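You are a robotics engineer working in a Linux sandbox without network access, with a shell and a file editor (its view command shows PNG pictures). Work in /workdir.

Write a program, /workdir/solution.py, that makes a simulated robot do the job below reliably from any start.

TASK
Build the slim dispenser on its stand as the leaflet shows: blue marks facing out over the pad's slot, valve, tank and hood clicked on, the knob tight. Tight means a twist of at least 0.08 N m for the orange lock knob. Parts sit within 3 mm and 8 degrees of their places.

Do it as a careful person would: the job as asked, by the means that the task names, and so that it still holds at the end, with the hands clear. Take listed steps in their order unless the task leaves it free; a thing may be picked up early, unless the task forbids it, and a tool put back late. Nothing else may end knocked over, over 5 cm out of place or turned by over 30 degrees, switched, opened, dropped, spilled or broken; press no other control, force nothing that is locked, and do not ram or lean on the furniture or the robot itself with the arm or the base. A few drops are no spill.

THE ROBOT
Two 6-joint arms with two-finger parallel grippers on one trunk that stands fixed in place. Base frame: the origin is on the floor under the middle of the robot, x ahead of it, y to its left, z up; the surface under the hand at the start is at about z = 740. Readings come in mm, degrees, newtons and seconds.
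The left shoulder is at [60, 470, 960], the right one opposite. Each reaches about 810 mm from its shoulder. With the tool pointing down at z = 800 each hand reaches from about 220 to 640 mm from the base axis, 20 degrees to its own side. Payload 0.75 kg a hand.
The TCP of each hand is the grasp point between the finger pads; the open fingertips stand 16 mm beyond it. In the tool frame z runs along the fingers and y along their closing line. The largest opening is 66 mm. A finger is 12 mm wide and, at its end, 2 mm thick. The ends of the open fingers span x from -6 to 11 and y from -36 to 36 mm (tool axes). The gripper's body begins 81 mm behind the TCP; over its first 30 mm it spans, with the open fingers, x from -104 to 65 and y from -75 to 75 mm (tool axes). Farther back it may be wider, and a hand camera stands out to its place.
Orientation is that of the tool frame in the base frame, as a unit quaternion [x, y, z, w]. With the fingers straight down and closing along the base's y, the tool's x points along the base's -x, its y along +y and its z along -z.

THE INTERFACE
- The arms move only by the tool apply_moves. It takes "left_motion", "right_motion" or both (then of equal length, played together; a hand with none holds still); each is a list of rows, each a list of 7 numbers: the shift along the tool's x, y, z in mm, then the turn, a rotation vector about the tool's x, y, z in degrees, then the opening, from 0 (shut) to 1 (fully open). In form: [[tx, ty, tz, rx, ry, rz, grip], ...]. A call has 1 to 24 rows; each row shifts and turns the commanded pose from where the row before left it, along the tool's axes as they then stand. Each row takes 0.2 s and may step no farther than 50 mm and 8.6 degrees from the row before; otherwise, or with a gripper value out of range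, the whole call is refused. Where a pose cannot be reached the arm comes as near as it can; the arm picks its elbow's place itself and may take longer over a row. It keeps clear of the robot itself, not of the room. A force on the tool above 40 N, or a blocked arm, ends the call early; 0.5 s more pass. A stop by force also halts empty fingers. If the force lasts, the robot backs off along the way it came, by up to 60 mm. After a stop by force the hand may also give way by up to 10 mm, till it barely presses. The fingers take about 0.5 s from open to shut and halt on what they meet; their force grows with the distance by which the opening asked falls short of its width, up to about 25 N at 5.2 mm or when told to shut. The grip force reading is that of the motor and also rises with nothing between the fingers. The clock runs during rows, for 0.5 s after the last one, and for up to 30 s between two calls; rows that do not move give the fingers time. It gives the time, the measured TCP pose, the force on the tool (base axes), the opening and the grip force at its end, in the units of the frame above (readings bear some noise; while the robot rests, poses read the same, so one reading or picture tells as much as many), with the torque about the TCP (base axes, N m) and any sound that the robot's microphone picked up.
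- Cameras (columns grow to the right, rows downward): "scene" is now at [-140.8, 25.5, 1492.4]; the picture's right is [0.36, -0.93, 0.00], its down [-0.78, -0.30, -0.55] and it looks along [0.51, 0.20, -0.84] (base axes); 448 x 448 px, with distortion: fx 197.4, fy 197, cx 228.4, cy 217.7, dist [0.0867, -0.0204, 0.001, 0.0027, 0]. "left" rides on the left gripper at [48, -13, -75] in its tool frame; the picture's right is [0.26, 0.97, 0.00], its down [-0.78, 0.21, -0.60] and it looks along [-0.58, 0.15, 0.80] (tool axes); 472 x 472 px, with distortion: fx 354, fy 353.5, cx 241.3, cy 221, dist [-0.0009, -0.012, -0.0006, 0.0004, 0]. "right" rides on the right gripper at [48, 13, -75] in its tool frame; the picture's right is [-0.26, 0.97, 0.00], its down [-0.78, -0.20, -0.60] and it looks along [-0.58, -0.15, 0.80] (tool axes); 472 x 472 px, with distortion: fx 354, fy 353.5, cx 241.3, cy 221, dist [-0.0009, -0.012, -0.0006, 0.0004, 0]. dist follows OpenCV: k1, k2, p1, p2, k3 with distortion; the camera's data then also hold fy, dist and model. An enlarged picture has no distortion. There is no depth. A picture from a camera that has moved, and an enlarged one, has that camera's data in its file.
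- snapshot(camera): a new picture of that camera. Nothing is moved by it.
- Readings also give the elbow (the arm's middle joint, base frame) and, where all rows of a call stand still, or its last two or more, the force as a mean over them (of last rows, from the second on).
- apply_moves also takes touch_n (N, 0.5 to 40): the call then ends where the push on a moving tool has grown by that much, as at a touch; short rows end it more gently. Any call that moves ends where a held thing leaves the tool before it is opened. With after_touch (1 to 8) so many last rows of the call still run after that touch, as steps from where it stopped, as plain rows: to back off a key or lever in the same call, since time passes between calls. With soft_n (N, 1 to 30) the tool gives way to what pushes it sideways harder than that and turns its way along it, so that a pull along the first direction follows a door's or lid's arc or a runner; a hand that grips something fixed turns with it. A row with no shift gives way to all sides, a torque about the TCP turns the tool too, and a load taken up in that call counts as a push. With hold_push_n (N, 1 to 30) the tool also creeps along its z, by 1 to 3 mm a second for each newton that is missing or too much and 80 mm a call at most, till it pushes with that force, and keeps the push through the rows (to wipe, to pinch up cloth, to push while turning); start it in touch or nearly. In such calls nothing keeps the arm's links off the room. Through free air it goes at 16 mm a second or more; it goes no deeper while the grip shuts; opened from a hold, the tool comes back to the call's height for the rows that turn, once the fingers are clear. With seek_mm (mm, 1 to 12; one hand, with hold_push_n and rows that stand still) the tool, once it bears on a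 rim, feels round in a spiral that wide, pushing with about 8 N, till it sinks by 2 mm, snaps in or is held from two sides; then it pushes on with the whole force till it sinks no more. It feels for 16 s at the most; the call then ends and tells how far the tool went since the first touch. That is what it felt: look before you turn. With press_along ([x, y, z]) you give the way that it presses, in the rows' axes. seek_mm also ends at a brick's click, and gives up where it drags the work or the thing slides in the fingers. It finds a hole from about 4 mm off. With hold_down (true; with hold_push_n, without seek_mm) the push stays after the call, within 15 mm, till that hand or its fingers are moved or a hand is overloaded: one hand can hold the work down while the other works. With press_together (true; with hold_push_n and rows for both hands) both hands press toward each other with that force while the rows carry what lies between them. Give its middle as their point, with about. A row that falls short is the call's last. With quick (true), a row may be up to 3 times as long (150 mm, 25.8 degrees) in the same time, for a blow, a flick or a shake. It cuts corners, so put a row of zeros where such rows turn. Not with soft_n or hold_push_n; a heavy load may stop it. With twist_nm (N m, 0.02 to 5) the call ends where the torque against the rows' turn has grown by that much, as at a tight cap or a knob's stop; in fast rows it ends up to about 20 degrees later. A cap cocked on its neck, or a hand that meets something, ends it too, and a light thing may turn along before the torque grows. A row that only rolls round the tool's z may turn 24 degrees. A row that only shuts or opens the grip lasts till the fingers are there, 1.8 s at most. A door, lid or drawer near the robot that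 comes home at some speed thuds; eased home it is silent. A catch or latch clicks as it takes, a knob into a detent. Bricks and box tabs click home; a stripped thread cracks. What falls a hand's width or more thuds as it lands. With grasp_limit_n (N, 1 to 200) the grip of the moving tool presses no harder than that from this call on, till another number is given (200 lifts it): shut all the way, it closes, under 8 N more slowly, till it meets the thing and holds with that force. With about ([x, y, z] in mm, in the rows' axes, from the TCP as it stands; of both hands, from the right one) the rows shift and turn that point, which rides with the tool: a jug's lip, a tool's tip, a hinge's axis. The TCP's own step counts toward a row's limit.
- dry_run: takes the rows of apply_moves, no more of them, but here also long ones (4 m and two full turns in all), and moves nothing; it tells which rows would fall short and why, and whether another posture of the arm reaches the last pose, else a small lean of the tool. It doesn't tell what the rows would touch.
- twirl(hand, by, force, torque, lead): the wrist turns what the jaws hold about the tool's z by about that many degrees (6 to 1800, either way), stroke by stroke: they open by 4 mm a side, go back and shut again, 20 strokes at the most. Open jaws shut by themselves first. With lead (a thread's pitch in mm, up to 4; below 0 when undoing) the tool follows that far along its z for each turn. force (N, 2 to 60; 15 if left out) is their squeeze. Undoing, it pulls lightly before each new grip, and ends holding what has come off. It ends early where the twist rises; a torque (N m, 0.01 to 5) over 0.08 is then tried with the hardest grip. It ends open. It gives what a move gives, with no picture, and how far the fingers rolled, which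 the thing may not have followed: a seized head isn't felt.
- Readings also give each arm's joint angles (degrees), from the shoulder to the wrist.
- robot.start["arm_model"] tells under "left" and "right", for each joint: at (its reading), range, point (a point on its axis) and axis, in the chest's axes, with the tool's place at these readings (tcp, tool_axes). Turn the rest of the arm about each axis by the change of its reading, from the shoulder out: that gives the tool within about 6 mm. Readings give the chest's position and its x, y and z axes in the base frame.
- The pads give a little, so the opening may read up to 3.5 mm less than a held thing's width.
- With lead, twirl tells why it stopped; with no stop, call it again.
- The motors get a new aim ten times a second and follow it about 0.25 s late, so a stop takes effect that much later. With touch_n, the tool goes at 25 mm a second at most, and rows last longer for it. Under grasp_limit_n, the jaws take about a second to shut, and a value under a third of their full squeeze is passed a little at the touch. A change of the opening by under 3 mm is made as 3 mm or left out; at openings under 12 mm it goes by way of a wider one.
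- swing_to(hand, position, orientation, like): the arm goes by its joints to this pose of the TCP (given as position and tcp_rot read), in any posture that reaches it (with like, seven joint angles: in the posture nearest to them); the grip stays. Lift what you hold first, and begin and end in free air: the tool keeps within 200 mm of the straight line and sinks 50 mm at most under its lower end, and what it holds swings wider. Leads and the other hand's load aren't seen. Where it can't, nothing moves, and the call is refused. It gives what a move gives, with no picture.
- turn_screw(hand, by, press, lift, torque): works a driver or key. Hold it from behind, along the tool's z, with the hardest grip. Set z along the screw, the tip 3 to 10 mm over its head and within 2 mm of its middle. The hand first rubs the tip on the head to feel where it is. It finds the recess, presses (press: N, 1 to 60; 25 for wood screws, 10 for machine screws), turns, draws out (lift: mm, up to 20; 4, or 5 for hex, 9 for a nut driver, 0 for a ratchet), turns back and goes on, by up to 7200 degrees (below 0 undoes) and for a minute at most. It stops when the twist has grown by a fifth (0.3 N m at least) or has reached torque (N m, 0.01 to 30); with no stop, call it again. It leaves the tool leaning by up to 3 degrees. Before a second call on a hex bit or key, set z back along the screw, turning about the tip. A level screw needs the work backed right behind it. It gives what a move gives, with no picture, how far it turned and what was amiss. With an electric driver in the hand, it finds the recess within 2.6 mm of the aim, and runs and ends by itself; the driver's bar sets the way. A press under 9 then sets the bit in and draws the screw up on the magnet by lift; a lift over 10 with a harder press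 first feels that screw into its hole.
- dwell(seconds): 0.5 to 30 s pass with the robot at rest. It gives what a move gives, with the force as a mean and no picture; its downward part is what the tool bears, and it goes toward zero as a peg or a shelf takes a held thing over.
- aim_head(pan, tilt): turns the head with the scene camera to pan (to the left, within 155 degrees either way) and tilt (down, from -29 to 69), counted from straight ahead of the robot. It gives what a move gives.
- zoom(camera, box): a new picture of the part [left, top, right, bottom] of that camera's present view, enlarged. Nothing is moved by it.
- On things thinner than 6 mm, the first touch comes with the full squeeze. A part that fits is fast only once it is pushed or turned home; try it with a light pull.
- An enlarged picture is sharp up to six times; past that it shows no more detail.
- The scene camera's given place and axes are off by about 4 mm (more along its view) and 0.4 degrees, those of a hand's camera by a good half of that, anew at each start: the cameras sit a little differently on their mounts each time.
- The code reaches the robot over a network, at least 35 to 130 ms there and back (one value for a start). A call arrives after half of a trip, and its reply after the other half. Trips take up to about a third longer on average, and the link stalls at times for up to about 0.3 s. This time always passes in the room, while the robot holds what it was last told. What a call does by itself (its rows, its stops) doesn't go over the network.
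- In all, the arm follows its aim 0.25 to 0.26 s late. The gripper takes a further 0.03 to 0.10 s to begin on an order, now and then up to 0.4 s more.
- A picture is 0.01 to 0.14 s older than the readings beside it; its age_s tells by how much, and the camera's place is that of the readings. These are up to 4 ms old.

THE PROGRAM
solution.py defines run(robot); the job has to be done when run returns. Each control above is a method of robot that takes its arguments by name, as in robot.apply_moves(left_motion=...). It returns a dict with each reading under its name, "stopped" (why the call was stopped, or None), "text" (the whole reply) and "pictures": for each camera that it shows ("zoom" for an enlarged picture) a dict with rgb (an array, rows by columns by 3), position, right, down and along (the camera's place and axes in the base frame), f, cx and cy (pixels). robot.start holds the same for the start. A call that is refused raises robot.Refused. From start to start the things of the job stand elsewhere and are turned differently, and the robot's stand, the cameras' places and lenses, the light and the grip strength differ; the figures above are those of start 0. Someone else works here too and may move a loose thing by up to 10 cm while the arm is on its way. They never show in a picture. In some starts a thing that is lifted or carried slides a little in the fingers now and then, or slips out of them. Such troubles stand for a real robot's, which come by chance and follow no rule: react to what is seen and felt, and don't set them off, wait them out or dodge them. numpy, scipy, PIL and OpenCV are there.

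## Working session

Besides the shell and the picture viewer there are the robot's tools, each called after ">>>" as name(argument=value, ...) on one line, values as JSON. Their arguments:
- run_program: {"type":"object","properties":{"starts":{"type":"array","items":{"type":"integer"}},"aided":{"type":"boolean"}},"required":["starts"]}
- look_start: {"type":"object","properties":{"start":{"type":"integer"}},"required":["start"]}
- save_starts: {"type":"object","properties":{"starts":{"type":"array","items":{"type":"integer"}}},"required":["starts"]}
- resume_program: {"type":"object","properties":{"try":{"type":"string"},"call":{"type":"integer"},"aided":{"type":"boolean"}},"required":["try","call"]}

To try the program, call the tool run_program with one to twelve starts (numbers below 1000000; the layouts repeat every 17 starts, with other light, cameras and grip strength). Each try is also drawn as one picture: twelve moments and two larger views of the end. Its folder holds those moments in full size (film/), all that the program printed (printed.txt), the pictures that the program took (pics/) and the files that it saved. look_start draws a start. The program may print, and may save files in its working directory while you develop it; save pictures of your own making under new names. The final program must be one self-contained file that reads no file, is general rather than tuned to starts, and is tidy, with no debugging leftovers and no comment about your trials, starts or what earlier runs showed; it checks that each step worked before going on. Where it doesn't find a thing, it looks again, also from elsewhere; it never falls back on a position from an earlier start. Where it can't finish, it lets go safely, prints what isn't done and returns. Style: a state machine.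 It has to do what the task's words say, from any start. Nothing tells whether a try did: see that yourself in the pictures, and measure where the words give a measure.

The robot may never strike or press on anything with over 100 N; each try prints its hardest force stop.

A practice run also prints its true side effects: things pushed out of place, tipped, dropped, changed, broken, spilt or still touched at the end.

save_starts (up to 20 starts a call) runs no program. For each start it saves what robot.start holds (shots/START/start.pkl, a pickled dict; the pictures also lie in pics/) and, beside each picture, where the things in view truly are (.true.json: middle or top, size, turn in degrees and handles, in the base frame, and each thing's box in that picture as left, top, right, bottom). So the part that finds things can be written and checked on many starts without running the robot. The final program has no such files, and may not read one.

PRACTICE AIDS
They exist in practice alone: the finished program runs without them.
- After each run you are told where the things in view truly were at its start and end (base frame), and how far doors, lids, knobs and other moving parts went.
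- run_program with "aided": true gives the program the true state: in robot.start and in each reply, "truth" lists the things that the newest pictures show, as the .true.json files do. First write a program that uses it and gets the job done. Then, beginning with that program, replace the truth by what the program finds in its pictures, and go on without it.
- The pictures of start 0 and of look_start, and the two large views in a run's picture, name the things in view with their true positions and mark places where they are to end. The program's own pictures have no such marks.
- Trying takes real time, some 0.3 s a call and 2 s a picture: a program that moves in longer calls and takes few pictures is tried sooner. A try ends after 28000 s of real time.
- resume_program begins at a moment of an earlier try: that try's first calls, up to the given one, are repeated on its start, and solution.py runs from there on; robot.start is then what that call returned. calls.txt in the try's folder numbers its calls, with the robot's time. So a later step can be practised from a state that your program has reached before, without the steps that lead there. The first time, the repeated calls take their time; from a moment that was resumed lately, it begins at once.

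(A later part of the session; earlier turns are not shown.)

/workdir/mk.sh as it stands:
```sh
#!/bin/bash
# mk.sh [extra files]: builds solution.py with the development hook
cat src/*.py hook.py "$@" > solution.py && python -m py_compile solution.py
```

```bash
cd /workdir && cat src/k_build.py
```

```text
# --------------------------------------------------------------------------- the job

SUPPORT = dict(nozzle='stand', pump='nozzle', valve='pump', tank='stand', pad='stand', strainer='tank', hood='tank', knob='hood')
RIM = dict(PASSING, tank=9, hood=6)     # how far above its seat a part meets the rim that it goes into or over
INSIDE = dict(                          # and from where on it is caught there, so that pulling it back could undo the stack
    nozzle=15, pump=4.5, valve=4.5, tank=4.5, pad=8, strainer=20, hood=3.3, knob=8)
PROUD = dict(valve=1.5, tank=1.5, hood=1.5, knob=6.2)   # and how far it rests till it is clicked or screwed on
SETTLING = dict(strainer=0, knob=1)     # N; these go down by themselves, and a push would only rock the stack
ASKEW = dict(strainer=25, hood=4)       # degrees at which a part that is inside its rim may still be let go; else 8
CLICKS = ('valve', 'tank', 'hood')
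TOPS = dict(                            # the opening and the height at which the fingertips press on a part
    nozzle=(17, 40), pump=(19, 36), valve=(0, 19), tank=(36, 152), pad=(0, 63), strainer=(31, 37), hood=(40, 24))
BASE = np.array(list(product((-48, 33), (-28, 28), (29, 52))))          # the regions that are watched while a part goes on
TOP = np.array(list(product((-33, 33), (-28, 28), (160, 187))))
CANTS = [pose((2.2 * x, 2.2 * y, 0), turn((-4.6 * y, 3.8 * x, 0))) for x, y in product((-1, 1), repeat=2)]     # a corner down and out
PITCH = 1.0                             # of the knob's thread
TWIST = 0.14                            # N m; what the knob needs, with a margin for the reading
PATIENCE = 10                           # setbacks with one part before giving up


class Builder:
    """The state machine. Each state is a method that returns the next one."""

    def __init__(self, robot):
        self.world, self.refusal = World(robot), robot.Refused
        self.link, self.todo = self.world.link, list(PARTS)
        self.view = self.move = self.hand = self.part = self.shun = self.arc = self.trouble = None
        self.setbacks = self.detours = self.pecks = self.presses = self.unseen = self.vain = self.rechecks = 0
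        self.cant = np.eye(4)
        self.lowest, self.wound, self.heights, self.twists, self.drag, self.showings = 0.0, 0.0, [], [], None, {}

    def run(self):
        state = self.wake
        while state:
            try:
                state = state()
            except (Setback, self.refusal) as trouble:
                self.setbacks, self.trouble = self.setbacks + 1, trouble
                state = self.recover if self.setbacks < PATIENCE + 4 else self.let_go if state != self.let_go else None
        print('Not fitted: %s; %s.' % (', '.join(self.todo), self.trouble) if self.todo else 'The dispenser is built.')

    # ----------------------------------------------------------------------- finding and choosing

    def wake(self):
        for hand in self.world.hands:
            self.world.gauge(hand)
        return self.survey

    def survey(self):
        for hand in self.world.hands:
            self.world.park(hand)
        self.view = self.world.panorama()
        if self.setbacks >= PATIENCE:
            return None
        return self.scout if self.todo and not self.locate() else self.take_stock

    def locate(self):
        """Finds the parts on the list in the head's view. Tells whether that leaves no doubt about the next one."""
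        world = self.world
        due = world.things[self.todo[0]]
        world.search(self.view, self.todo, due if due is self.part else None)
        if self.vain > 1:
            due.found, self.vain = False, 0
        elif due is self.part and (self.setbacks or not due.found) and world.rummage(self.view, due):
            return False
        return due.found

    def take_stock(self):
        """Puts the parts that are no longer on their seats back on the list, going by how well each first showed there.
        A stray part may hide those under it, so it is found before they are judged."""
        for part in [self.world.things[name] for name in reversed(PARTS) if name not in self.todo]:
            seen = self.world.observe(self.view, part)
            if seen is not None:
                first = self.showings.setdefault(part.name, part.scores[self.view.frame])
                part.found = seen or part.scores[self.view.frame] >= 0.6 * first
            if not part.found:
                self.part, self.todo = part, [name for name in PARTS if name in self.todo + [part.name]]
                return self.take_stock if self.locate() else self.scout
        if not self.todo and self.rechecks < 2:
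            self.recheck()
        return self.plan if self.todo else None

    def recheck(self):
        """Puts back on the list what the last steps may have upset: the loose pad, and the catches under the knob."""
        pad, self.rechecks = self.world.things['pad'], self.rechecks + 1
        pad.loosen(spread(0.1, 3.0), pad.pose[:3, 3])
        self.world.observe(self.view, pad)
        self.todo = ['pad'] if self.world.astray(pad) > 2 else [] if self.latched() else ['knob']

    def scout(self):
        """Looks for the next part with the hands' cameras: where it was last seen, on its seat and all over the bench."""
        world = self.world
        due = world.things[self.todo[0]]
        last = [due.middle] if due.found else [due.middle * (1, 1, 0) + UP * TABLE] * (due is self.part)
        bench = [(x, y, TABLE) for x, y in ((380, -170), (350, 60), (380, 300), (620, 320), (560, 110), (590, -150))]
        for place in last + [apply(world.seat(due), due.shape.middle)] * world.stand.found + bench:
            hand = world.hands[int(place[1] < 0)]
            T = vantage(world, hand, np.array([place]), ((0, 12), (-20, -8))[self.setbacks % 2], (330, 400))
            if T is None:
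                continue
            hand.arm.set_opening(WIDEST)
            world.travel(hand, T)
            world.scan(hand, due, due is self.part)
            world.park(hand)
            if due.found:
                self.view = world.panorama()
                return self.take_stock
        raise Setback('the %s is nowhere to be seen' % due.name)

    def plan(self):
        """Chooses the next move: of the next part, or else of a later one that is in its way."""
        world = self.world
        part = self.part = world.things[self.todo[0]]
        if self.mounted() and (self.presses < 4 or part.kind in (HOOD, KNOB)):      # pulling these would undo the stack
            return self.wind if part.kind is KNOB and not self.tight() else self.press
        self.shun, self.pecks, self.presses, self.wound, self.heights, self.twists = None, 0, 0, 0.0, [], []
        self.move = Planner(world, part, self.setbacks).first_move()
        for other in sorted(self.near(part, 120), key=lambda thing: np.linalg.norm(thing.middle - part.middle)):
            if self.move is None and other.name in self.todo and Planner(world, part, without=[other]).first_move():
                self.shun = part.middle
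                self.move = Planner(world, other, self.setbacks, shun=self.shun).first_move()
        self.move = self.move or best_shove(world, part, self.setbacks)
        if self.move is None:
            part.found = False
            raise Setback('no hand can take the %s' % part.name)
        self.hand, self.part = self.move.hand, self.move.part
        return self.approach

    def near(self, part, reach):
        return [thing for thing in self.world.known([part]) if thing.name not in SCENERY
                and np.linalg.norm(thing.middle - part.middle) < reach + thing.shape.radius]

    # ----------------------------------------------------------------------- picking up

    def gripping(self):
        """The tool's pose for the planned grip, as the part lies now."""
        return self.part.pose @ self.move.grip.pose

    def confirm(self, others=()):
        """Measures the part with the hand that is about to take it."""
        world, hand, part = self.world, self.hand, self.part
        part.found = bool(world.look(hand.lens, [part, *others], part.corners)
                          or world.orient(hand, [part]) and world.look(hand.lens, [part]))
        self.vain = 0 if part.found else self.vain + 1
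        if not part.found or max(gap(part.pose, self.move.start)) > 15:
            raise Setback('the %s is not where it was' % part.name)

    def approach(self):
        self.hand.arm.set_opening(self.move.grip.opening)
        self.world.travel(self.hand, backed(self.gripping(), STANDOFF))
        self.part.loosen(lying_cover(2.0, 2.0), self.part.middle)
        self.confirm(self.near(self.part, 50))
        return self.shove if len(self.move.path) else self.grasp

    def shove(self):
        """Pushes a part that no hand can take to where one can."""
        hand, part = self.hand, self.part
        hand.arm.set_opening(0)
        hand.glide(backed(self.gripping(), 40))
        if self.world.look(hand.lens, [part]) is False:
            raise Setback('the %s is not where it was' % part.name)
        hand.glide(self.gripping(), 8)
        hand.arm.touching, path = True, part.pose @ self.move.path
        part.found, self.setbacks = False, self.setbacks + 1
        hand.follow([T for a, b in zip(path, path[1:]) for T in line(a, b, 6)] + [path[-2]])
        hand.withdraw()
        return self.survey

    def grasp(self):
        hand, part = self.hand, self.part
        hand.glide(backed(self.gripping(), 35))
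        for back in (14, 3):
            self.confirm()
            hand.steer(backed(self.gripping(), back))
        self.confirm()
        for _ in range(3):
            hand.creep(self.gripping())
            if np.linalg.norm(hand.miss(self.gripping())) < 1.2:
                break
        hand.arm.touching = True
        hand.arm.set_opening(0, grasp_limit_n=200)
        if hand.empty or abs(hand.width - self.move.grip.width + 1.3) > 3:
            raise Setback('the fingers missed the %s' % part.name)
        hand.drift()
        hand.held, hand.held_width, part.holds, self.unseen = part, hand.width, [], 0
        part.hang_on(hand.tool)
        self.inspect()
        return self.lift

    def inspect(self):
        """Measures how the part sits in the fingers."""
        hand, part = self.hand, self.part
        for mm, degrees in ((1.0, 2.0), (4.0, 8.0)):
            part.loosen(spread(mm, degrees), apply(hand.pose, TIP))
            if self.world.look(hand.lens, [part]) is not False:
                self.unseen = 0
                return
        self.unseen += 1
        raise Setback('the %s does not show in the fingers' % part.name)

    def lift(self):
        """Lifts the part till it is clear of everything."""
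        world, hand = self.world, self.hand
        for mm in (rise(world, self.part), 30, 30, 30, 30, 30):
            if hand.arm.touching or (world.room(hand) < 10 and hand.posture(raised(hand.pose, mm)) is not None):
                hand.glide(raised(hand.pose, mm), 7)
                hand.arm.touching = False
        if self.unseen < 2:
            self.inspect()
        return self.carry

    # ----------------------------------------------------------------------- putting in place

    def support(self):
        return self.world.things[SUPPORT[self.part.name]]

    def unsupported(self):
        """Whether the top of the stack has been missed in several views."""
        return self.support().kind in (TANK, HOOD) and self.support().name not in self.todo and self.support().misses > 2

    def seat(self):
        """Where the part belongs, going by the thing that it goes on."""
        return self.support().pose @ inv(self.support().kind.seat) @ self.part.kind.seat

    def offset(self):
        """How far the part is to the side of its seat and above it, in mm, and how far it is turned from it."""
        error, turns = inv(self.seat()) @ self.part.pose, self.part.kind.turns
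        turned = min(gap(error, spin(z=a))[1] for a in turns) if turns else angle(error[:3, 2], UP)
        return np.hypot(error[0, 3], error[1, 3]), error[2, 3], turned

    def mounted(self):
        aside, height, turned = self.offset()
        return aside < 3.5 and turned < 9 and -4 < height < INSIDE[self.part.name] + 0.7

    def placing(self, height=0.0):
        """The tool's pose that holds the part so high over its goal. After misses, the aim circles round the seat
        and turns a little to either side."""
        under, reach = self.support() if self.move.seats else self.world.stand, np.clip(0.25 * (self.pecks - 2), 0, 0.9)
        dither = pose(reach * turn(UP * 137 * self.pecks)[0] + UP * height)
        goal = under.pose @ inv(under.kind.seat) @ self.move.goal @ spin(z=reach * (0, 1, -1)[self.pecks // 2 % 3])
        return dither @ goal @ self.cant @ inv(self.part.local)

    def goes(self):
        """How many goes a part gets before it is lifted well off and measured afresh."""
        return 8 if self.part.kind is HOOD else 4

    def foot(self):
        return self.part.local[:3, 3]

    def miss(self, height=0.0):
        """From so high over its goal to where the foot of the part is."""
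        return self.hand.miss(self.placing(height), self.foot())

    def carry(self):
        """Brings the part over its goal. One that has slid out of measure or will not go in is put down, to be taken anew."""
        world, hand, part = self.world, self.hand, self.part
        askew = self.unseen > 1
        aside = askew or self.setbacks >= PATIENCE or self.pecks >= 3 * self.goes() or self.unsupported()
        move = (Planner(world, part, shun=world.stand.middle if aside else self.shun).first_move()
                or Planner(world, part, shun=world.stand.middle, anywhere=True).first_move())
        if move is None:
            raise Setback('there is no place for the %s' % part.name)
        self.move, self.cant = move, np.eye(4)
        if askew:
            world.travel(hand, self.placing(LIFT + 15 + TABLE - apply(self.placing(), hand.load())[:, 2].min()))
            return self.set_down
        world.travel(hand, self.placing(PASSING[part.name] + 30 if move.seats else LIFT), self.inspect if part.kind is TANK else None)
        self.inspect()
        if not move.seats:
            hand.glide(self.placing(12), 6)
            return self.set_down
        self.watch()
        T = self.outlook()
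        if T is not None:
            world.other(hand).arm.set_opening(WIDEST)
            world.travel(world.other(hand), T)
        return self.align

    def outlook(self):
        """A pose from which the other hand sees the part go on, across the first one's line of sight. A box is seen
        over a corner, since square on it shows poorly how it is turned."""
        hand, part, seat = self.hand, self.part, self.seat()
        joint = apply(seat, part.shape.points[::3] * (1, 1, 0) + UP * (RIM[part.name] + 2))
        across = turn(UP * (0, 40, -40)[self.setbacks % 3]) @ unit(joint.mean(0) - hand.camera.pose[:3, 3])

        def dislike(way):
            square = max(0.38 * (1 - way[2] ** 2) - abs(np.prod(way @ seat[:3, :2])), 0)
            return 2 * (way @ across) ** 2 + 9 * square * (part.kind in (TANK, HOOD))

        return vantage(self.world, self.world.other(hand), joint, (30, 45, 58), (170, 230, 300, 380), dislike, hand.posture(self.placing()))

    def watch(self):
        """Measures the part against what it goes on, with each camera that has them in sight, and gives what each one
        tells. Where a camera misses it, the part or the arm is not where it seems, and it looks again with more doubt."""
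        world, part = self.world, self.part
        site = np.r_[part.corners, apply(world.stand.pose, BASE if part.kind.seat[2, 3] < 100 else TOP)]
        things = list(dict.fromkeys([part, self.support(), world.stand] + [world.things['tank']] * (part.kind is PAD)))
        before, seen = part.pose, []
        if part.name in MARKS and part.sure < 1:
            world.look(world.head, [part])
        if part.kind is HOOD:
            world.look(world.head, things, np.r_[site, self.support().corners])
        for hand in (self.hand, world.other(self.hand)):
            if hand.lens.covers(part.corners) and gap(hand.camera.pose, part.pose)[0] < 450:
                seen.append(world.look(hand.lens, things, site))
                if seen[-1] is False:
                    frame, doubt = (self.hand.tool, spread(5.0, 1.0)) if self.hand.held else (part, spread(3.0, 4.0))
                    frame.loosen(doubt, part.middle)
                    seen[-1] = world.look(hand.lens, things, site)
        if gap(before, part.pose)[1] > 90:
            raise Setback('the %s faces the wrong way' % part.name)
        return seen

    def align(self):
        """Brings the part down to just over the rim, in line with it. The hood is held aslant and a little aside."""
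        hand, name = self.hand, self.part.name
        rim = RIM[name] + 3 * (name == 'hood')
        if name == 'hood':
            self.cant = np.eye(4)
            strains = [hand.strain(self.placing(rim) @ self.part.local @ cant @ inv(self.part.local)) for cant in CANTS]
            self.cant = CANTS[np.argsort(strains)[self.pecks % max(np.isfinite(strains).sum(), 1)]]
        for height in sorted({PASSING[name] + 17, rim + 17, rim + 10}, reverse=True):
            if height < self.miss()[2] + 2:
                if False in self.watch() and not self.pecks and self.setbacks < 3:
                    raise Setback('the cameras disagree about the %s' % name)
                hand.steer(self.placing(height), self.foot())
        for _ in range(3):
            self.watch()
            error = twist_between(hand.pose, self.placing())[3:]
            if np.linalg.norm(error) < 1.5 and (name != 'hood' or abs(error[2]) < 0.4):
                break
            hand.glide(self.placing(rim + 8), 6)
        if self.unsupported():
            raise Setback('the %s is not on its seat' % self.support().name)
        hand.creep(self.placing(rim + 4), self.foot())
        self.watch()
        for _ in range(4):
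            miss = self.miss(rim)
            if np.hypot(miss[0], miss[1]) < 0.7:
                break
            hand.creep(self.placing(rim + max(miss[2] - 0.5, 2)), self.foot())
        self.link.catches, self.lowest = min(self.link.catches, self.due_catches() - (name in CLICKS)), RIM[name]
        return self.hook if name == 'hood' else self.insert

    def hook(self):
        """The hood has less play than the arm has error. So its low corner goes down beside the step of the tank and is
        drawn against it, which brings the two in line; then the hood is lowered and levelled."""
        hand, hover = self.hand, RIM['hood'] + 1.5
        hand.arm.touching = True
        for _ in range(3):
            if self.miss(hover)[2] > 0.7:
                hand.creep(self.placing(hover), self.foot())
        self.cant = pose(-1.4 * self.cant[:3, 3]) @ self.cant
        hand.creep(self.placing(min(self.miss()[2], hover)), self.foot())
        hand.descend(self.placing(4), self.foot(), hover + 2)
        self.cant = np.eye(4)
        hand.glide(self.placing(max(self.miss()[2] - 2.5, PROUD['hood'])), 6)
        return self.insert

    def set_down(self):
        self.hand.descend(self.placing(), self.foot())
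        return self.release

    def insert(self):
        """Lowers the part onto its seat. Where it lands on the rim instead, it is lifted off for another go."""
        hand, name = self.hand, self.part.name
        proud = PROUD.get(name, 0)
        enough = INSIDE[name] if name in SETTLING else proud + 2.5
        for _ in range(3):
            hand.descend(self.placing(proud), self.foot(), RIM[name] - proud)
            if not enough < self.miss()[2] < RIM[name] - 1:
                break
        hand.bear((SETTLING.get(name, 4),))
        self.support().loosen(spread(0.3, 0.1), self.support().middle)
        self.inspect()
        self.watch()
        _, height, turned = self.offset()
        sinking, self.lowest = enough < height < self.lowest - 1.5 and turned < 8, height
        if height < INSIDE[name] and turned < ASKEW.get(name, 8) and not sinking:
            return self.click if name in CLICKS else self.release
        hand.bear((0,))
        if sinking:
            return self.insert
        hand.creep(self.placing(max(RIM[name] + 5, height + 4)), self.foot())
        hand.arm.touching = False
        self.pecks += 1
        if self.pecks % self.goes() == 0:
            self.support().loosen(spread(2.0, 0.5), self.support().middle)
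            self.part.sure, self.part.scores[hand.camera] = 0.0, 1.0
            raise Setback('the %s does not go in' % name)
        return self.align

    def click(self):
        self.hand.bear((10, 16, 22), self.latched)
        self.hand.bear((0,))
        return self.release

    def release(self):
        hand, part = self.hand, self.part
        hand.held = None
        part.hang_on(self.world.stand)
        hand.arm.set_opening(hand.held_width + 14)
        hand.withdraw(10 * (part.pose[2, 2] > 0.9))
        if self.move.seats:
            return self.verify
        part.loosen(spread(1.5, 2.0), part.middle)
        self.detours += 1
        if self.detours > 3:
            raise Setback('the %s is no nearer to its seat' % part.name)
        return self.survey

    # ----------------------------------------------------------------------- making fast

    def due_catches(self):
        """How many catches hold once the next part is home."""
        return sum(name not in self.todo[1:] for name in CLICKS)

    def latched(self):
        return self.link.catches >= self.due_catches()

    def reach_top(self, thing, height, opening):
        """Brings the handiest hand near to the top of a part that sits in its place."""
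        world, point = self.world, apply(thing.pose, UP * height)
        hand, self.arc = widest_arc(world, thing, point, opening)
        self.hand = hand
        world.park(world.other(hand))
        hand.arm.set_opening(opening)
        world.travel(hand, backed(pose(point) @ self.arc[len(self.arc) // 2], 45))
        self.review()

    def review(self):
        """Measures the part anew where it sits."""
        for thing, doubt in ((self.support(), spread(0.5, 0.2)), (self.part, spread(1.5, 1.5))):
            if thing is not self.world.stand:
                thing.loosen(doubt, thing.middle)
        self.part.found = any(self.watch()) and self.offset()[1] > -4
        if not self.part.found or not self.mounted():
            self.part.loosen(spread(3.0, 3.0), self.part.middle)
            raise Setback('the %s is not on its seat' % self.part.name)

    def press(self):
        """Presses the part home with the fingertips, and all that lies under it. The catches do not take under a
        push on the knob, so the fingertips go on the hood to both sides of it. A loose part is also set upright."""
        thing = self.support() if self.part.kind is KNOB else self.part
        opening, height = TOPS[thing.name]
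        self.presses += 1
        self.reach_top(thing, height, opening)
        hand, T = self.hand, self.arc[len(self.arc) // 2]
        edge = TIP + (5 * (T[2, 0] < -0.1), 0, 0)

        def touching(above):
            return pose(apply(thing.pose, UP * height) + UP * above - apply(T, edge)) @ T

        hand.glide(touching(10), 8)
        self.watch()
        hand.creep(touching(4), edge)
        hand.descend(touching(0), edge)
        if thing.name in CLICKS:
            hand.bear((6, 11, 16, 21, 26)[:3 + self.presses], self.latched)
        else:
            hand.bear((3,))
            hand.creep(pose((apply(self.seat(), UP * height) - apply(thing.pose, UP * height)) * (1, 1, 0)) @ hand.pose)
            hand.bear((8,))
        hand.bear((3,))
        hand.withdraw(15)
        return self.verify

    def around(self, i, sunk=0.0):
        """A pose of the arc round the knob. Leaning fingers reach a little past its axis, so as not to slide off."""
        ahead = self.arc[i][:3, 2] * (1, 1, 0)
        return pose(apply(self.part.pose, UP * (4 + 3 * np.linalg.norm(ahead) - sunk)) + 5 * ahead) @ self.arc[i]

    def stroke(self, stops, grip):
        """Turns the knob along the arc with a grip of so many N. Gives the mean of the twists read at the stops after
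        the first, or None where the fingers lost hold. Shut beside the knob, they would fling the stack by opening."""
        hand, first, twists = self.hand, stops[0], []
        here = min(range(len(self.arc)), key=lambda i: gap(self.arc[i], hand.pose)[1])
        hand.follow([self.around(i) for i in [*range(here, first, -1), first]])
        self.review()
        for _ in range(2):
            if np.linalg.norm(hand.miss(self.around(first))) > 0.6:
                hand.creep(self.around(first))
        hand.arm.touching = True
        if grip:
            hand.arm.set_opening(0, grasp_limit_n=grip)
        for start, end in zip(stops, stops[1:]):
            if hand.arm.follow([hand.as_read(self.around(i, (i - first) / (stops[-1] - first))) for i in range(start + 1, end + 1)]):
                if hand.width > HOLDS['knob'][0] - 4:
                    hand.arm.set_opening(42)
                hand.withdraw()
                return None
            twists.append(hand.twist_about(self.part.middle))
        hand.arm.set_opening(42)
        hand.arm.touching = False
        return np.mean(twists)

    def tight(self):
        return sum(twist > TWIST for twist in self.twists) >= 2

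    def wind(self):
        """Brings the open fingers round the knob."""
        self.reach_top(self.part, 6, 42)
        self.hand.glide(self.around(len(self.arc) // 2), 8)
        self.drag = None
        return self.run_down

    def run_down(self):
        """Runs the knob down most of its thread, with a grip so light that it hardly rocks the stack. These long
        strokes would squeeze it out of the fingers once it has come to its stop."""
        heights, sweep = self.heights, (len(self.arc) - 1) * 5 / 360 * PITCH
        nearly = self.wound + sweep > PROUD['knob'] - 0.5 and heights[0] - heights[-1] > 3.5
        stalled = len(heights) > 3 and heights[-4] - 0.3 < heights[-1] < 3
        if nearly or stalled or self.wound > 1.5 * PROUD['knob']:
            return self.tighten
        held = self.stroke((0, len(self.arc) - 1), 1.5) is not None
        heights.append(self.offset()[1])
        self.wound += sweep if held else sweep / 2
        return self.run_down if held else self.wind

    def tighten(self):
        """Turns the knob on in short, firm strokes, which slip when it is tight. The twist on it is what the arm
        reads beyond its own drag, as felt with open fingers."""
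        stops = np.unique(np.clip(len(self.arc) // 2 + np.array([-5, 0, 2, 4]), 0, len(self.arc) - 1))
        if self.drag is None:
            self.drag = self.stroke(stops, 0)
            return self.wind if self.drag is None else self.tighten
        if len(self.twists) > 60:
            raise Setback('the knob does not get tight')
        twist = self.stroke(stops, min(10 + 2.5 * sum(twist > TWIST / 3 for twist in self.twists), 24))
        self.twists.append(0.0 if twist is None else twist - self.drag)
        if twist is None:
            return self.wind
        if not self.tight():
            return self.tighten
        self.hand.withdraw()
        return self.verify

    def verify(self):
        """Goes on to the next part only when this one is seen to be home and heard to be fast."""
        part = self.part
        self.review()
        if part.kind is KNOB and not self.tight():
            return self.wind
        (_, height, turned), fast = self.offset(), self.latched() or part.name not in PROUD
        if self.presses < 4 and not (fast and (height < 1.3 and turned < 3.5 or part.kind is KNOB or self.presses > 1)):
            return self.press
        if height > (5 if part.kind is KNOB else 2.5) or not (fast or self.setbacks > 2):
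            raise Setback('the %s does not go home' % part.name)
        if part.name in PROUD or self.latched():
            self.link.catches = self.due_catches()
        part.put(self.world.seat(part), spread(0.4, 0.3), self.world.stand)
        self.todo.remove(part.name)
        self.showings.pop(part.name, None)
        self.setbacks = self.detours = self.presses = 0
        return self.survey

    # ----------------------------------------------------------------------- setbacks

    def recover(self):
        """Carries on with a part that is still in the fingers; else backs the hands off and looks at everything anew."""
        world = self.world
        for hand in world.hands:
            if hand.slipped:
                self.link.call('dwell', seconds=1)
                hand.held_width, hand.held.misses, self.unseen = hand.width, 1, 2
                if hand.empty:
                    hand.held.lose(hand.held.pose)
                    hand.held = None
            if hand.held:
                world.park(world.other(hand))
                return self.release if self.move.seats and self.mounted() else self.lift
            if hand.arm.touching or world.room(hand) < 10:
                hand.arm.set_opening(hand.width + 14)
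                hand.withdraw()
        return self.survey

    def let_go(self):
        """The last resort: lowers a part that is still in the fingers till it bears on something, and lets go."""
        for hand in self.world.hands:
            part, hand.held = hand.held, None
            if part:
                hand.descend(raised(hand.pose, TABLE - apply(part.pose, part.shape.points)[:, 2].min()), TIP)
            if hand.arm.touching:
                hand.arm.set_opening(hand.width + 14)
                hand.withdraw()
        return None


def run(robot):
    Builder(robot).run()
```

```bash
cd /workdir && cp -r src src_087 && ./mk.sh && tail -n 60 hook.py | head -80; cat st.sh sm.sh lg.sh
```

```text
# ---- checkpoints for resume_program
_CALLS = [0]
class _Counting:
    def __init__(self, robot): self._r = robot
    def __getattr__(self, n):
        v = getattr(self._r, n)
        if n in ('start', 'Refused') or not callable(v): return v
        def f(*a, **k):
            _CALLS[0] += 1; return v(*a, **k)
        return f
def _shared():
    d = {'K' + n: k for n, k in dict(FIXTURES, **PARTS, neighbour=NEIGHBOUR).items()}
    d.update({'S' + n[1:]: k.shape for n, k in list(d.items())})
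    d.update({'C' + n: c for n, c in globals().items() if isinstance(c, type)})
    return d
def _save(b, state):
    ids = {id(v): k for k, v in _shared().items()}
    ids[id(b.world.link.robot)] = 'robot'; ids[id(b.refusal)] = 'refusal'; ids[id(b.link.reading)] = 'reading'
    class P(_pk.Pickler):
        def persistent_id(self, o): return ids.get(id(o))
        def reducer_override(self, o):
            if 'C' + type(o).__name__ in ids.values() and not isinstance(o, (type, BaseException)):
                return object.__new__, (type(o),), {k: v for k, v in o.__dict__.items() if k not in ('solved', 'trouble', 'view')}
            return NotImplemented
    _os.makedirs('ck', exist_ok=True)
    with open(f'ck/{_CALLS[0]:04d}_{state}_{b.todo[0] if b.todo else ""}.pkl', 'wb') as f: P(f).dump(b)
    _pk.dump({k: v for k, v in b.link.reading.items() if k != 'pictures'}, open(f.name.replace('ck/', 'ck/r'), 'wb'))
def load(robot, run, call):
    import glob
    name = sorted(glob.glob(f'/workdir/runs/{run}*/ck/{call:04d}_*'), key=_os.path.getmtime)[-1]
    d = dict(_shared(), robot=robot, refusal=robot.Refused, reading=None)
    class U(_pk.Unpickler):
        def persistent_load(self, k): return d[k]
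    b = U(open(name, 'rb')).load(); b.trouble = None; 'snaps' in b.link.__dict__ and b.link.__dict__.setdefault('catches', b.link.snaps - b.link.pops + b.unheard); b.__dict__.setdefault('unseen', 0); b.__dict__.setdefault('vain', 0); b.__dict__.setdefault('detours', 0); b.__dict__.setdefault('wound', 0.0); b.__dict__.setdefault('rechecks', 0); b.__dict__.setdefault('showings', {}); [h.__dict__.setdefault('landed', np.eye(4)) for h in b.world.hands]; b.move and b.move.__dict__.setdefault('path', ()); [t.__dict__.setdefault(k, 0) for t in b.world.things.values() for k in ('misses',)]; [t.__dict__.setdefault('sure', float(getattr(t, 'marked', 0))) for t in b.world.things.values()]; [(t.__dict__.setdefault('scores', {}), t.__dict__.setdefault('holds', [])) for t in b.world.things.values()]; b.__dict__.setdefault('lowest', 30.0); b.__dict__.setdefault('cant', np.eye(4)); _CALLS[0] = call
    b.link.reading = robot.start if 'left_position' in robot.start else robot.dwell(seconds=0.5)
    for h in b.world.hands: h.arm.solved = (None, None)
    return b, name.split('/')[-1][5:].rsplit('_', 1)[0]
RESUME = None
def run(robot):
    robot = _Counting(robot)
    if RESUME:
        which = RESUME
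        if isinstance(RESUME, list):
            import glob
            which = min(RESUME, key=lambda r: abs(_pk.load(open(glob.glob(f'/workdir/runs/{r[0]}*/ck/r{r[1]:04d}_*')[0], 'rb'))['t'] - robot.start['t']))
        b, state = load(robot, *which); _B[0] = b; log('RESUMED', state)
        b.wake = getattr(b, state)
    else:
        b = _B[0] = Builder(robot)
    b.now = ''
    try: main(b)
    except Exception as e: log(_tb.format_exc()); print('EXC', repr(e)[:200])
    print('catches', b.link.catches, 'twists', np.round(b.twists, 2).tolist()[-6:], 'strokes', len(b.heights), len(b.twists))
    if _SB: print('SETBACKS', *_SB, sep=' | ')
    _flush(); _pk.dump(_REC, open('fits.pkl', 'wb'))
def tru(b, keys=('body','hood','knob')):
    t = b.link.reading.get('truth') or []
    t = t.get('things', []) if isinstance(t, dict) else t
    return ' '.join(f"{k}:{th['centre'][0]:.0f},{th['centre'][1]:.0f},{th['centre'][2]:.0f}/{th['yaw']:.0f}/{th['tilt']}" for k in keys for th in t if k in th['name'])
#!/bin/bash
# st.sh run: the sequence of states in one line
for r in runs/$1*; do echo -n "$r: "; grep "^\(APPROACH\|ALIGN\|SET_DOWN\|SETBACK\|SCOUT\|RECOVER\|Trace\)\|FLIPPED" $r/log.txt | sed 's/ cpu.*//; s/aside.*/aside/; s/APPROACH/A/; s/ALIGN [a-z]*/=>/; s/SET_DOWN [a-z]*/v/; s/left/L/; s/right/R/; s/ seat//' | cut -c1-70 | tr '\n' ';'; echo; done
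#!/bin/bash
# sm.sh RUN from-pattern to-pattern: states, sounds and truth between two patterns
grep "^[A-Z]\|heard\|TRUE" runs/$1*/log.txt | sed 's/ cpu[0-9]*//; s/lag.*heard/heard/' | cut -c1-110 | awk "/$2/{f=1} f{print} f&&/$3/{exit}"
#!/bin/bash
grep -a "^  t\|^[A-Z]\|TRUE" runs/$1*/log.txt | sed 's/ at\[[^]]*\]//; s/ lag\[[^]]*\]//; s/ w[0-9.]* / /; s/ cpu.*//; s/  */ /g' | cut -c1-130
```

>>> run_program(starts=[168,169,170,171,172,173,174,175,176,177,178,179], aided=true)

```text
start 168: the program ran to its end; ended at 1881 s after 1374 calls; force stops 0; side effects: none; picture: runs/088_start168/film.png
truly, at the start (base frame, mm): white nozzle middle [420.0, -96.0, 760.0], turned 105.0 degrees; blue pump middle [375.0, -150.0, 784.0], turned -90.0 degrees; grey push pad middle [485.0, -105.0, 775.0], turned -90.0 degrees; yellow strainer middle [370.0, 196.0, 758.0], turned -91.0 degrees; red valve middle [375.0, -200.0, 776.0], turned -90.0 degrees; dispenser tank body middle [332.0, 41.0, 768.0], turned 60.0 degrees; tank hood middle [663.0, 275.0, 757.0], turned 18.0 degrees; orange lock knob middle [453.0, 245.0, 747.0], turned -69.0 degrees; dispenser leaflet middle [668.0, -1.0, 873.0], turned -86.0 degrees
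truly, at the end (base frame, mm): white nozzle middle [470.0, 39.0, 782.0], turned -162.0 degrees; grey push pad middle [429.0, 40.0, 807.0], turned -91.0 degrees; yellow strainer middle [470.0, 40.0, 919.0], turned -139.0 degrees; dispenser tank body middle [470.0, 40.0, 852.0], turned -91.0 degrees; tank hood middle [470.0, 40.0, 935.0], turned 89.0 degrees; orange lock knob middle [470.0, 40.0, 950.0], turned -153.0 degrees; blue cartridge middle [450.0, 520.0, 772.0], turned -90.0 degrees; chrome push cap middle [490.0, 690.0, 861.0], turned -90.0 degrees
truly, parts that move: light switch rocker turns from -7 (shut) to 7 (open) degrees: 7 at the start, 7 to 7 on the way, 7 at the end
The dispenser is built.
catches 3 twists [-0.02, 0.04, 0.15, 0.12, 0.11, 0.14] strokes 15 9
SETBACKS | carry:the tank slipped | scout:the valve is nowhere to be seen | approach:the valve is not where it was | verify:the valve does not go home | verify:the valve does not go home | slid tank 0.27>0.64 22mm | plan:no hand can take the pad

start 169: the program ran to its end; ended at 1051 s after 793 calls; force stops 0; side effects: none; picture: runs/088_start169/film.png
truly, at the start (base frame, mm): white nozzle middle [315.0, -231.0, 760.0], turned -178.0 degrees; blue pump middle [375.0, -150.0, 784.0], turned -90.0 degrees; grey push pad middle [485.0, -105.0, 775.0], turned -90.0 degrees; yellow strainer middle [386.0, 269.0, 758.0], turned 108.0 degrees; red valve middle [375.0, -200.0, 776.0], turned -90.0 degrees; dispenser tank body middle [341.0, 92.0, 768.0], turned -71.0 degrees; tank hood middle [587.0, 337.0, 757.0], turned 4.0 degrees; orange lock knob middle [448.0, 133.0, 747.0], turned 141.0 degrees; dispenser leaflet middle [659.0, 33.0, 873.0], turned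 -98.0 degrees
truly, at the end (base frame, mm): grey push pad middle [429.0, 40.0, 807.0], turned -89.0 degrees; yellow strainer middle [469.0, 40.0, 919.0], turned 0.0 degrees; dispenser tank body middle [470.0, 40.0, 852.0], turned -90.0 degrees; tank hood middle [470.0, 40.0, 935.0], turned -91.0 degrees; orange lock knob middle [470.0, 40.0, 950.0], turned -170.0 degrees; blue cartridge middle [450.0, 520.0, 772.0], turned -90.0 degrees; chrome push cap middle [490.0, 690.0, 861.0], turned -90.0 degrees
truly, parts that move: light switch rocker turns from -7 (shut) to 7 (open) degrees: 7 at the start, 7 to 7 on the way, 7 at the end
The dispenser is built.
catches 3 twists [0.01, 0.09, 0.11, 0.15, 0.13, 0.18] strokes 15 11
SETBACKS | grasp:the hood is not where it was

start 170: the program ran to its end; ended at 1140 s after 847 calls; force stops 0; side effects: none; picture: runs/088_start170/film.png
truly, at the start (base frame, mm): white nozzle middle [514.0, 60.0, 760.0], turned 84.0 degrees; blue pump middle [325.0, -100.0, 784.0], turned -90.0 degrees; grey push pad middle [435.0, -55.0, 775.0], turned -90.0 degrees; yellow strainer middle [294.0, 137.0, 758.0], turned -11.0 degrees; red valve middle [325.0, -150.0, 776.0], turned -90.0 degrees; dispenser tank body middle [354.0, 383.0, 768.0], turned -151.0 degrees; tank hood middle [439.0, 263.0, 757.0], turned 47.0 degrees; orange lock knob middle [500.0, 157.0, 747.0], turned 177.0 degrees; dispenser leaflet middle [639.0, 90.0, 873.0], turned -90.0 degrees
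truly, at the end (base frame, mm): grey push pad middle [379.0, 90.0, 807.0], turned -91.0 degrees; yellow strainer middle [420.0, 91.0, 919.0], turned -131.0 degrees; dispenser tank body middle [420.0, 90.0, 852.0], turned -91.0 degrees; tank hood middle [420.0, 90.0, 935.0], turned -91.0 degrees; orange lock knob middle [420.0, 90.0, 950.0], turned 125.0 degrees; blue cartridge middle [400.0, 570.0, 772.0], turned -90.0 degrees; chrome push cap middle [440.0, 740.0, 861.0], turned -90.0 degrees
truly, parts that move: light switch rocker turns from -7 (shut) to 7 (open) degrees: 7 at the start, 7 to 7 on the way, 7 at the end
The dispenser is built.
catches 3 twists [0.06, 0.08, 0.11, 0.13, 0.17, 0.16] strokes 11 10
SETBACKS | carry:the knob slipped | approach:the knob is not where it was

start 171: the program ran to its end; ended at 1280 s after 889 calls; force stops 0; side effects: none; picture: runs/088_start171/film.png
truly, at the start (base frame, mm): white nozzle middle [345.0, -232.0, 760.0], turned 177.0 degrees; blue pump middle [425.0, -200.0, 784.0], turned -90.0 degrees; grey push pad middle [535.0, -155.0, 775.0], turned -90.0 degrees; yellow strainer middle [549.0, -77.0, 758.0], turned -44.0 degrees; red valve middle [425.0, -250.0, 776.0], turned -90.0 degrees; dispenser tank body middle [422.0, 249.0, 768.0], turned 97.0 degrees; tank hood middle [537.0, 294.0, 757.0], turned 67.0 degrees; orange lock knob middle [393.0, 126.0, 747.0], turned -116.0 degrees; dispenser leaflet middle [695.0, 61.0, 873.0], turned -88.0 degrees
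truly, at the end (base frame, mm): grey push pad middle [477.0, -10.0, 808.0], turned -90.0 degrees; dispenser tank body middle [520.0, -10.0, 852.0], turned -90.0 degrees; tank hood middle [520.0, -10.0, 935.0], turned 90.0 degrees; orange lock knob middle [520.0, -10.0, 950.0], turned -20.0 degrees; blue cartridge middle [500.0, 470.0, 772.0], turned -90.0 degrees; chrome push cap middle [540.0, 640.0, 861.0], turned -90.0 degrees
truly, parts that move: light switch rocker turns from -7 (shut) to 7 (open) degrees: 7 at the start, 7 to 7 on the way, 7 at the end
The dispenser is built.
catches 3 twists [0.03, 0.02, 0.04, 0.13, 0.21, 0.18] strokes 20 9
SETBACKS | carry:the nozzle slipped | slid nozzle 0.55>0.68 2mm | slid nozzle 0.59>0.72 3mm | slid nozzle 0.62>0.71 2mm | slid nozzle 0.68>0.82 1mm | slid tank 0.61>0.69 1mm | slid hood 0.59>0.70 1mm

start 172: the program ran to its end; ended at 1125 s after 842 calls; force stops 0; side effects: none; picture: runs/088_start172/film.png
truly, at the start (base frame, mm): white nozzle middle [371.0, 28.0, 760.0], turned 140.0 degrees; blue pump middle [375.0, -150.0, 784.0], turned -90.0 degrees; grey push pad middle [485.0, -105.0, 775.0], turned -90.0 degrees; yellow strainer middle [548.0, -35.0, 758.0], turned 92.0 degrees; red valve middle [375.0, -200.0, 776.0], turned -90.0 degrees; dispenser tank body middle [491.0, 191.0, 768.0], turned 64.0 degrees; tank hood middle [577.0, 357.0, 757.0], turned -77.0 degrees; orange lock knob middle [370.0, 107.0, 747.0], turned 50.0 degrees; dispenser leaflet middle [695.0, 39.0, 873.0], turned -90.0 degrees
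truly, at the end (base frame, mm): white nozzle middle [470.0, 40.0, 782.0], turned -133.0 degrees; grey push pad middle [429.0, 40.0, 807.0], turned -90.0 degrees; dispenser tank body middle [470.0, 40.0, 852.0], turned -91.0 degrees; tank hood middle [470.0, 40.0, 935.0], turned -90.0 degrees; orange lock knob middle [470.0, 40.0, 950.0], turned 144.0 degrees; blue cartridge middle [450.0, 520.0, 772.0], turned -90.0 degrees; chrome push cap middle [490.0, 690.0, 861.0], turned -90.0 degrees
truly, parts that move: light switch rocker turns from -7 (shut) to 7 (open) degrees: 7 at the start, 7 to 7 on the way, 7 at the end
The dispenser is built.
catches 3 twists [0.04, 0.09, 0.16, 0.12, 0.14, 0.19] strokes 17 8
SETBACKS | grasp:the nozzle is not where it was

start 173: the program ran to its end; ended at 1209 s after 977 calls; force stops 0; side effects: none; picture: runs/088_start173/film.png
truly, at the start (base frame, mm): white nozzle middle [583.0, -214.0, 760.0], turned 34.0 degrees; blue pump middle [425.0, -200.0, 784.0], turned -90.0 degrees; grey push pad middle [535.0, -155.0, 775.0], turned -90.0 degrees; yellow strainer middle [414.0, -81.0, 758.0], turned 160.0 degrees; red valve middle [425.0, -250.0, 776.0], turned -90.0 degrees; dispenser tank body middle [376.0, 305.0, 768.0], turned -2.0 degrees; tank hood middle [507.0, 302.0, 757.0], turned 7.0 degrees; orange lock knob middle [357.0, 119.0, 747.0], turned 76.0 degrees
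truly, at the end (base frame, mm): grey push pad middle [477.0, -10.0, 808.0], turned -90.0 degrees; yellow strainer middle [521.0, -9.0, 919.0], turned -123.0 degrees; dispenser tank body middle [520.0, -10.0, 852.0], turned -90.0 degrees; tank hood middle [520.0, -10.0, 935.0], turned 90.0 degrees; orange lock knob middle [520.0, -10.0, 950.0], turned -176.0 degrees; chrome push cap middle [540.0, 640.0, 861.0], turned -90.0 degrees; blue cartridge middle [500.0, 470.0, 772.0], turned -90.0 degrees
truly, parts that move: light switch rocker turns from -7 (shut) to 7 (open) degrees: 7 at the start, 7 to 7 on the way, 7 at the end
The dispenser is built.
catches 3 twists [0.01, 0.01, 0.11, 0.05, 0.15, 0.15] strokes 20 10
SETBACKS | grasp:the nozzle is not where it was | insert:the tank does not go in

start 174: the program ran to its end; ended at 1068 s after 769 calls; force stops 0; side effects: none; picture: runs/088_start174/film.png
truly, at the start (base frame, mm): white nozzle middle [330.0, -211.0, 760.0], turned 49.0 degrees; blue pump middle [325.0, -100.0, 784.0], turned -90.0 degrees; grey push pad middle [435.0, -55.0, 775.0], turned -90.0 degrees; yellow strainer middle [293.0, 27.0, 758.0], turned -18.0 degrees; red valve middle [325.0, -150.0, 776.0], turned -90.0 degrees; dispenser tank body middle [340.0, 264.0, 768.0], turned 67.0 degrees; tank hood middle [306.0, 119.0, 757.0], turned 44.0 degrees; orange lock knob middle [465.0, 206.0, 747.0], turned -160.0 degrees; dispenser leaflet middle [639.0, 90.0, 873.0], turned -90.0 degrees
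truly, at the end (base frame, mm): grey push pad middle [379.0, 90.0, 807.0], turned -90.0 degrees; dispenser tank body middle [420.0, 90.0, 852.0], turned -91.0 degrees; tank hood middle [420.0, 90.0, 935.0], turned 89.0 degrees; orange lock knob middle [420.0, 90.0, 950.0], turned -28.0 degrees; blue cartridge middle [400.0, 570.0, 772.0], turned -90.0 degrees; chrome push cap middle [440.0, 740.0, 861.0], turned -90.0 degrees
truly, parts that move: light switch rocker turns from -7 (shut) to 7 (open) degrees: 7 at the start, 7 to 7 on the way, 7 at the end
The dispenser is built.
catches 3 twists [-0.0, -0.02, 0.06, 0.12, 0.16, 0.16] strokes 11 8

start 175: the program ran to its end; ended at 2120 s after 1322 calls; force stops 0; side effects: none; picture: runs/088_start175/film.png
truly, at the start (base frame, mm): white nozzle middle [510.0, -242.0, 760.0], turned 144.0 degrees; blue pump middle [425.0, -200.0, 784.0], turned -90.0 degrees; grey push pad middle [535.0, -155.0, 775.0], turned -90.0 degrees; yellow strainer middle [701.0, 288.0, 758.0], turned 122.0 degrees; red valve middle [425.0, -250.0, 776.0], turned -90.0 degrees; dispenser tank body middle [387.0, 56.0, 768.0], turned -179.0 degrees; tank hood middle [405.0, 367.0, 757.0], turned 54.0 degrees; orange lock knob middle [513.0, 100.0, 747.0], turned 19.0 degrees; dispenser leaflet middle [700.0, 9.0, 873.0], turned -95.0 degrees
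truly, at the end (base frame, mm): grey push pad middle [535.0, -155.0, 775.0], turned -90.0 degrees; yellow strainer middle [701.0, 288.0, 758.0], turned 122.0 degrees; dispenser tank body middle [520.0, -10.0, 852.0], turned 90.0 degrees; tank hood middle [405.0, 367.0, 757.0], turned 54.0 degrees; orange lock knob middle [513.0, 100.0, 747.0], turned 19.0 degrees; chrome push cap middle [540.0, 640.0, 861.0], turned -90.0 degrees; blue cartridge middle [500.0, 470.0, 772.0], turned -90.0 degrees
truly, parts that move: light switch rocker turns from -7 (shut) to 7 (open) degrees: 7 at the start, 7 to 7 on the way, 7 at the end
Not fitted: pad, strainer, hood, knob; no hand can take the pad.
catches 2 twists [] strokes 0 0
SETBACKS | scout:the nozzle is nowhere to be seen | scout:the nozzle is nowhere to be seen | align:the cameras disagree about the nozzle | slid nozzle 0.57>0.76 3mm | insert:the nozzle does not go in | slid nozzle 0.39>0.59 2mm | insert:the nozzle does not go in | slid nozzle 0.45>0.59 9mm | slid nozzle 0.68>0.78 2mm | slid nozzle 0.65>0.75 0mm | slid nozzle 0.41>0.59 2mm | slid nozzle 0.53>0.73 1mm | insert:the nozzle does not show in the fingers | slid nozzle 0.70>0.79 2mm | verify:the tank does not go home | verify:the tank does not go home | verify:the tank does not go home | plan:no hand can take the pad | plan:no hand can take the pad | plan:no hand can take the pad | plan:no hand can take the pad | plan:no hand can take the pad | plan:no hand can take the pad | plan:no hand can take the pad | plan:no hand can take the pad | plan:no hand can take the pad | plan:no hand can take the pad

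start 176: the program ran to its end; ended at 1016 s after 766 calls; force stops 0; side effects: none; picture: runs/088_start176/film.png
truly, at the start (base frame, mm): white nozzle middle [253.0, 210.0, 760.0], turned -94.0 degrees; blue pump middle [325.0, -100.0, 784.0], turned -90.0 degrees; grey push pad middle [435.0, -55.0, 775.0], turned -90.0 degrees; yellow strainer middle [500.0, 15.0, 758.0], turned 102.0 degrees; red valve middle [325.0, -150.0, 776.0], turned -90.0 degrees; dispenser tank body middle [282.0, 368.0, 768.0], turned 73.0 degrees; tank hood middle [336.0, 216.0, 757.0], turned -122.0 degrees; orange lock knob middle [321.0, 37.0, 747.0], turned -151.0 degrees; dispenser leaflet middle [639.0, 90.0, 873.0], turned -90.0 degrees; blue cartridge middle [400.0, 570.0, 772.0], turned -90.0 degrees
truly, at the end (base frame, mm): grey push pad middle [379.0, 90.0, 807.0], turned -91.0 degrees; yellow strainer middle [420.0, 91.0, 919.0], turned 67.0 degrees; dispenser tank body middle [420.0, 90.0, 852.0], turned -91.0 degrees; tank hood middle [420.0, 90.0, 935.0], turned 88.0 degrees; orange lock knob middle [420.0, 90.0, 950.0], turned 108.0 degrees; blue cartridge middle [400.0, 570.0, 772.0], turned -90.0 degrees; chrome push cap middle [440.0, 740.0, 861.0], turned -90.0 degrees
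truly, parts that move: light switch rocker turns from -7 (shut) to 7 (open) degrees: 7 at the start, 7 to 7 on the way, 7 at the end
The dispenser is built.
catches 3 twists [0.03, 0.07, 0.11, 0.14, 0.16, 0.19] strokes 11 9

start 177: the program ran to its end; ended at 985 s after 729 calls; force stops 0; side effects: none; picture: runs/088_start177/film.png
truly, at the start (base frame, mm): white nozzle middle [455.0, -85.0, 760.0], turned 122.0 degrees; blue pump middle [375.0, -50.0, 784.0], turned -90.0 degrees; grey push pad middle [485.0, -5.0, 775.0], turned -90.0 degrees; yellow strainer middle [508.0, 449.0, 758.0], turned -174.0 degrees; red valve middle [375.0, -100.0, 776.0], turned -90.0 degrees; dispenser tank body middle [367.0, 116.0, 768.0], turned -81.0 degrees; tank hood middle [349.0, 324.0, 757.0], turned -92.0 degrees; orange lock knob middle [290.0, 260.0, 747.0], turned -54.0 degrees; dispenser leaflet middle [657.0, 170.0, 873.0], turned -92.0 degrees; blue cartridge middle [450.0, 620.0, 772.0], turned -90.0 degrees
truly, at the end (base frame, mm): grey push pad middle [429.0, 140.0, 807.0], turned -90.0 degrees; yellow strainer middle [470.0, 140.0, 919.0], turned 8.0 degrees; dispenser tank body middle [470.0, 140.0, 852.0], turned -91.0 degrees; tank hood middle [470.0, 140.0, 935.0], turned 89.0 degrees; orange lock knob middle [470.0, 140.0, 950.0], turned 101.0 degrees; blue cartridge middle [450.0, 620.0, 772.0], turned -90.0 degrees; chrome push cap middle [490.0, 790.0, 861.0], turned -90.0 degrees
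truly, parts that move: light switch rocker turns from -7 (shut) to 7 (open) degrees: 7 at the start, 7 to 7 on the way, 7 at the end
The dispenser is built.
catches 3 twists [0.03, 0.02, 0.1, 0.13, 0.15, 0.16] strokes 11 8

start 178: the program ran to its end; ended at 1090 s after 749 calls; force stops 0; side effects: none; picture: runs/088_start178/film.png
truly, at the start (base frame, mm): white nozzle middle [282.0, -152.0, 760.0], turned -146.0 degrees; blue pump middle [325.0, -100.0, 784.0], turned -90.0 degrees; grey push pad middle [435.0, -55.0, 775.0], turned -90.0 degrees; yellow strainer middle [302.0, 195.0, 758.0], turned 159.0 degrees; red valve middle [325.0, -150.0, 776.0], turned -90.0 degrees; dispenser tank body middle [292.0, 76.0, 768.0], turned -15.0 degrees; tank hood middle [461.0, 192.0, 757.0], turned -180.0 degrees; orange lock knob middle [400.0, 227.0, 747.0], turned -161.0 degrees; dispenser leaflet middle [628.0, 105.0, 873.0], turned -88.0 degrees
truly, at the end (base frame, mm): grey push pad middle [379.0, 90.0, 807.0], turned -89.0 degrees; yellow strainer middle [421.0, 89.0, 919.0], turned 118.0 degrees; dispenser tank body middle [420.0, 90.0, 852.0], turned -91.0 degrees; tank hood middle [420.0, 90.0, 935.0], turned -91.0 degrees; orange lock knob middle [420.0, 90.0, 950.0], turned 6.0 degrees; blue cartridge middle [400.0, 570.0, 772.0], turned -90.0 degrees; chrome push cap middle [440.0, 740.0, 861.0], turned -90.0 degrees
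truly, parts that move: light switch rocker turns from -7 (shut) to 7 (open) degrees: 7 at the start, 7 to 7 on the way, 7 at the end
The dispenser is built.
catches 3 twists [0.02, 0.02, 0.03, 0.09, 0.14, 0.18] strokes 11 7

start 179: the program ran to its end; ended at 1116 s after 899 calls; force stops 0; side effects: none; picture: runs/088_start179/film.png
truly, at the start (base frame, mm): white nozzle middle [439.0, -43.0, 760.0], turned -172.0 degrees; blue pump middle [375.0, -150.0, 784.0], turned -90.0 degrees; grey push pad middle [485.0, -105.0, 775.0], turned -90.0 degrees; yellow strainer middle [313.0, -133.0, 758.0], turned -160.0 degrees; red valve middle [375.0, -200.0, 776.0], turned -90.0 degrees; dispenser tank body middle [320.0, 21.0, 768.0], turned -67.0 degrees; tank hood middle [427.0, 175.0, 757.0], turned 107.0 degrees; orange lock knob middle [347.0, 181.0, 747.0], turned 20.0 degrees; dispenser leaflet middle [654.0, -47.0, 873.0], turned -88.0 degrees
truly, at the end (base frame, mm): grey push pad middle [428.0, 40.0, 807.0], turned -90.0 degrees; yellow strainer middle [470.0, 41.0, 919.0], turned 160.0 degrees; dispenser tank body middle [470.0, 40.0, 852.0], turned -91.0 degrees; tank hood middle [470.0, 40.0, 935.0], turned 90.0 degrees; orange lock knob middle [470.0, 40.0, 950.0], turned 119.0 degrees; blue cartridge middle [450.0, 520.0, 772.0], turned -90.0 degrees; chrome push cap middle [490.0, 690.0, 861.0], turned -90.0 degrees
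truly, parts that move: light switch rocker turns from -7 (shut) to 7 (open) degrees: 7 at the start, 7 to 7 on the way, 7 at the end
The dispenser is built.
catches 3 twists [0.02, 0.05, 0.14, 0.17, 0.14, 0.19] strokes 17 8
SETBACKS | insert:the tank does not go in
```

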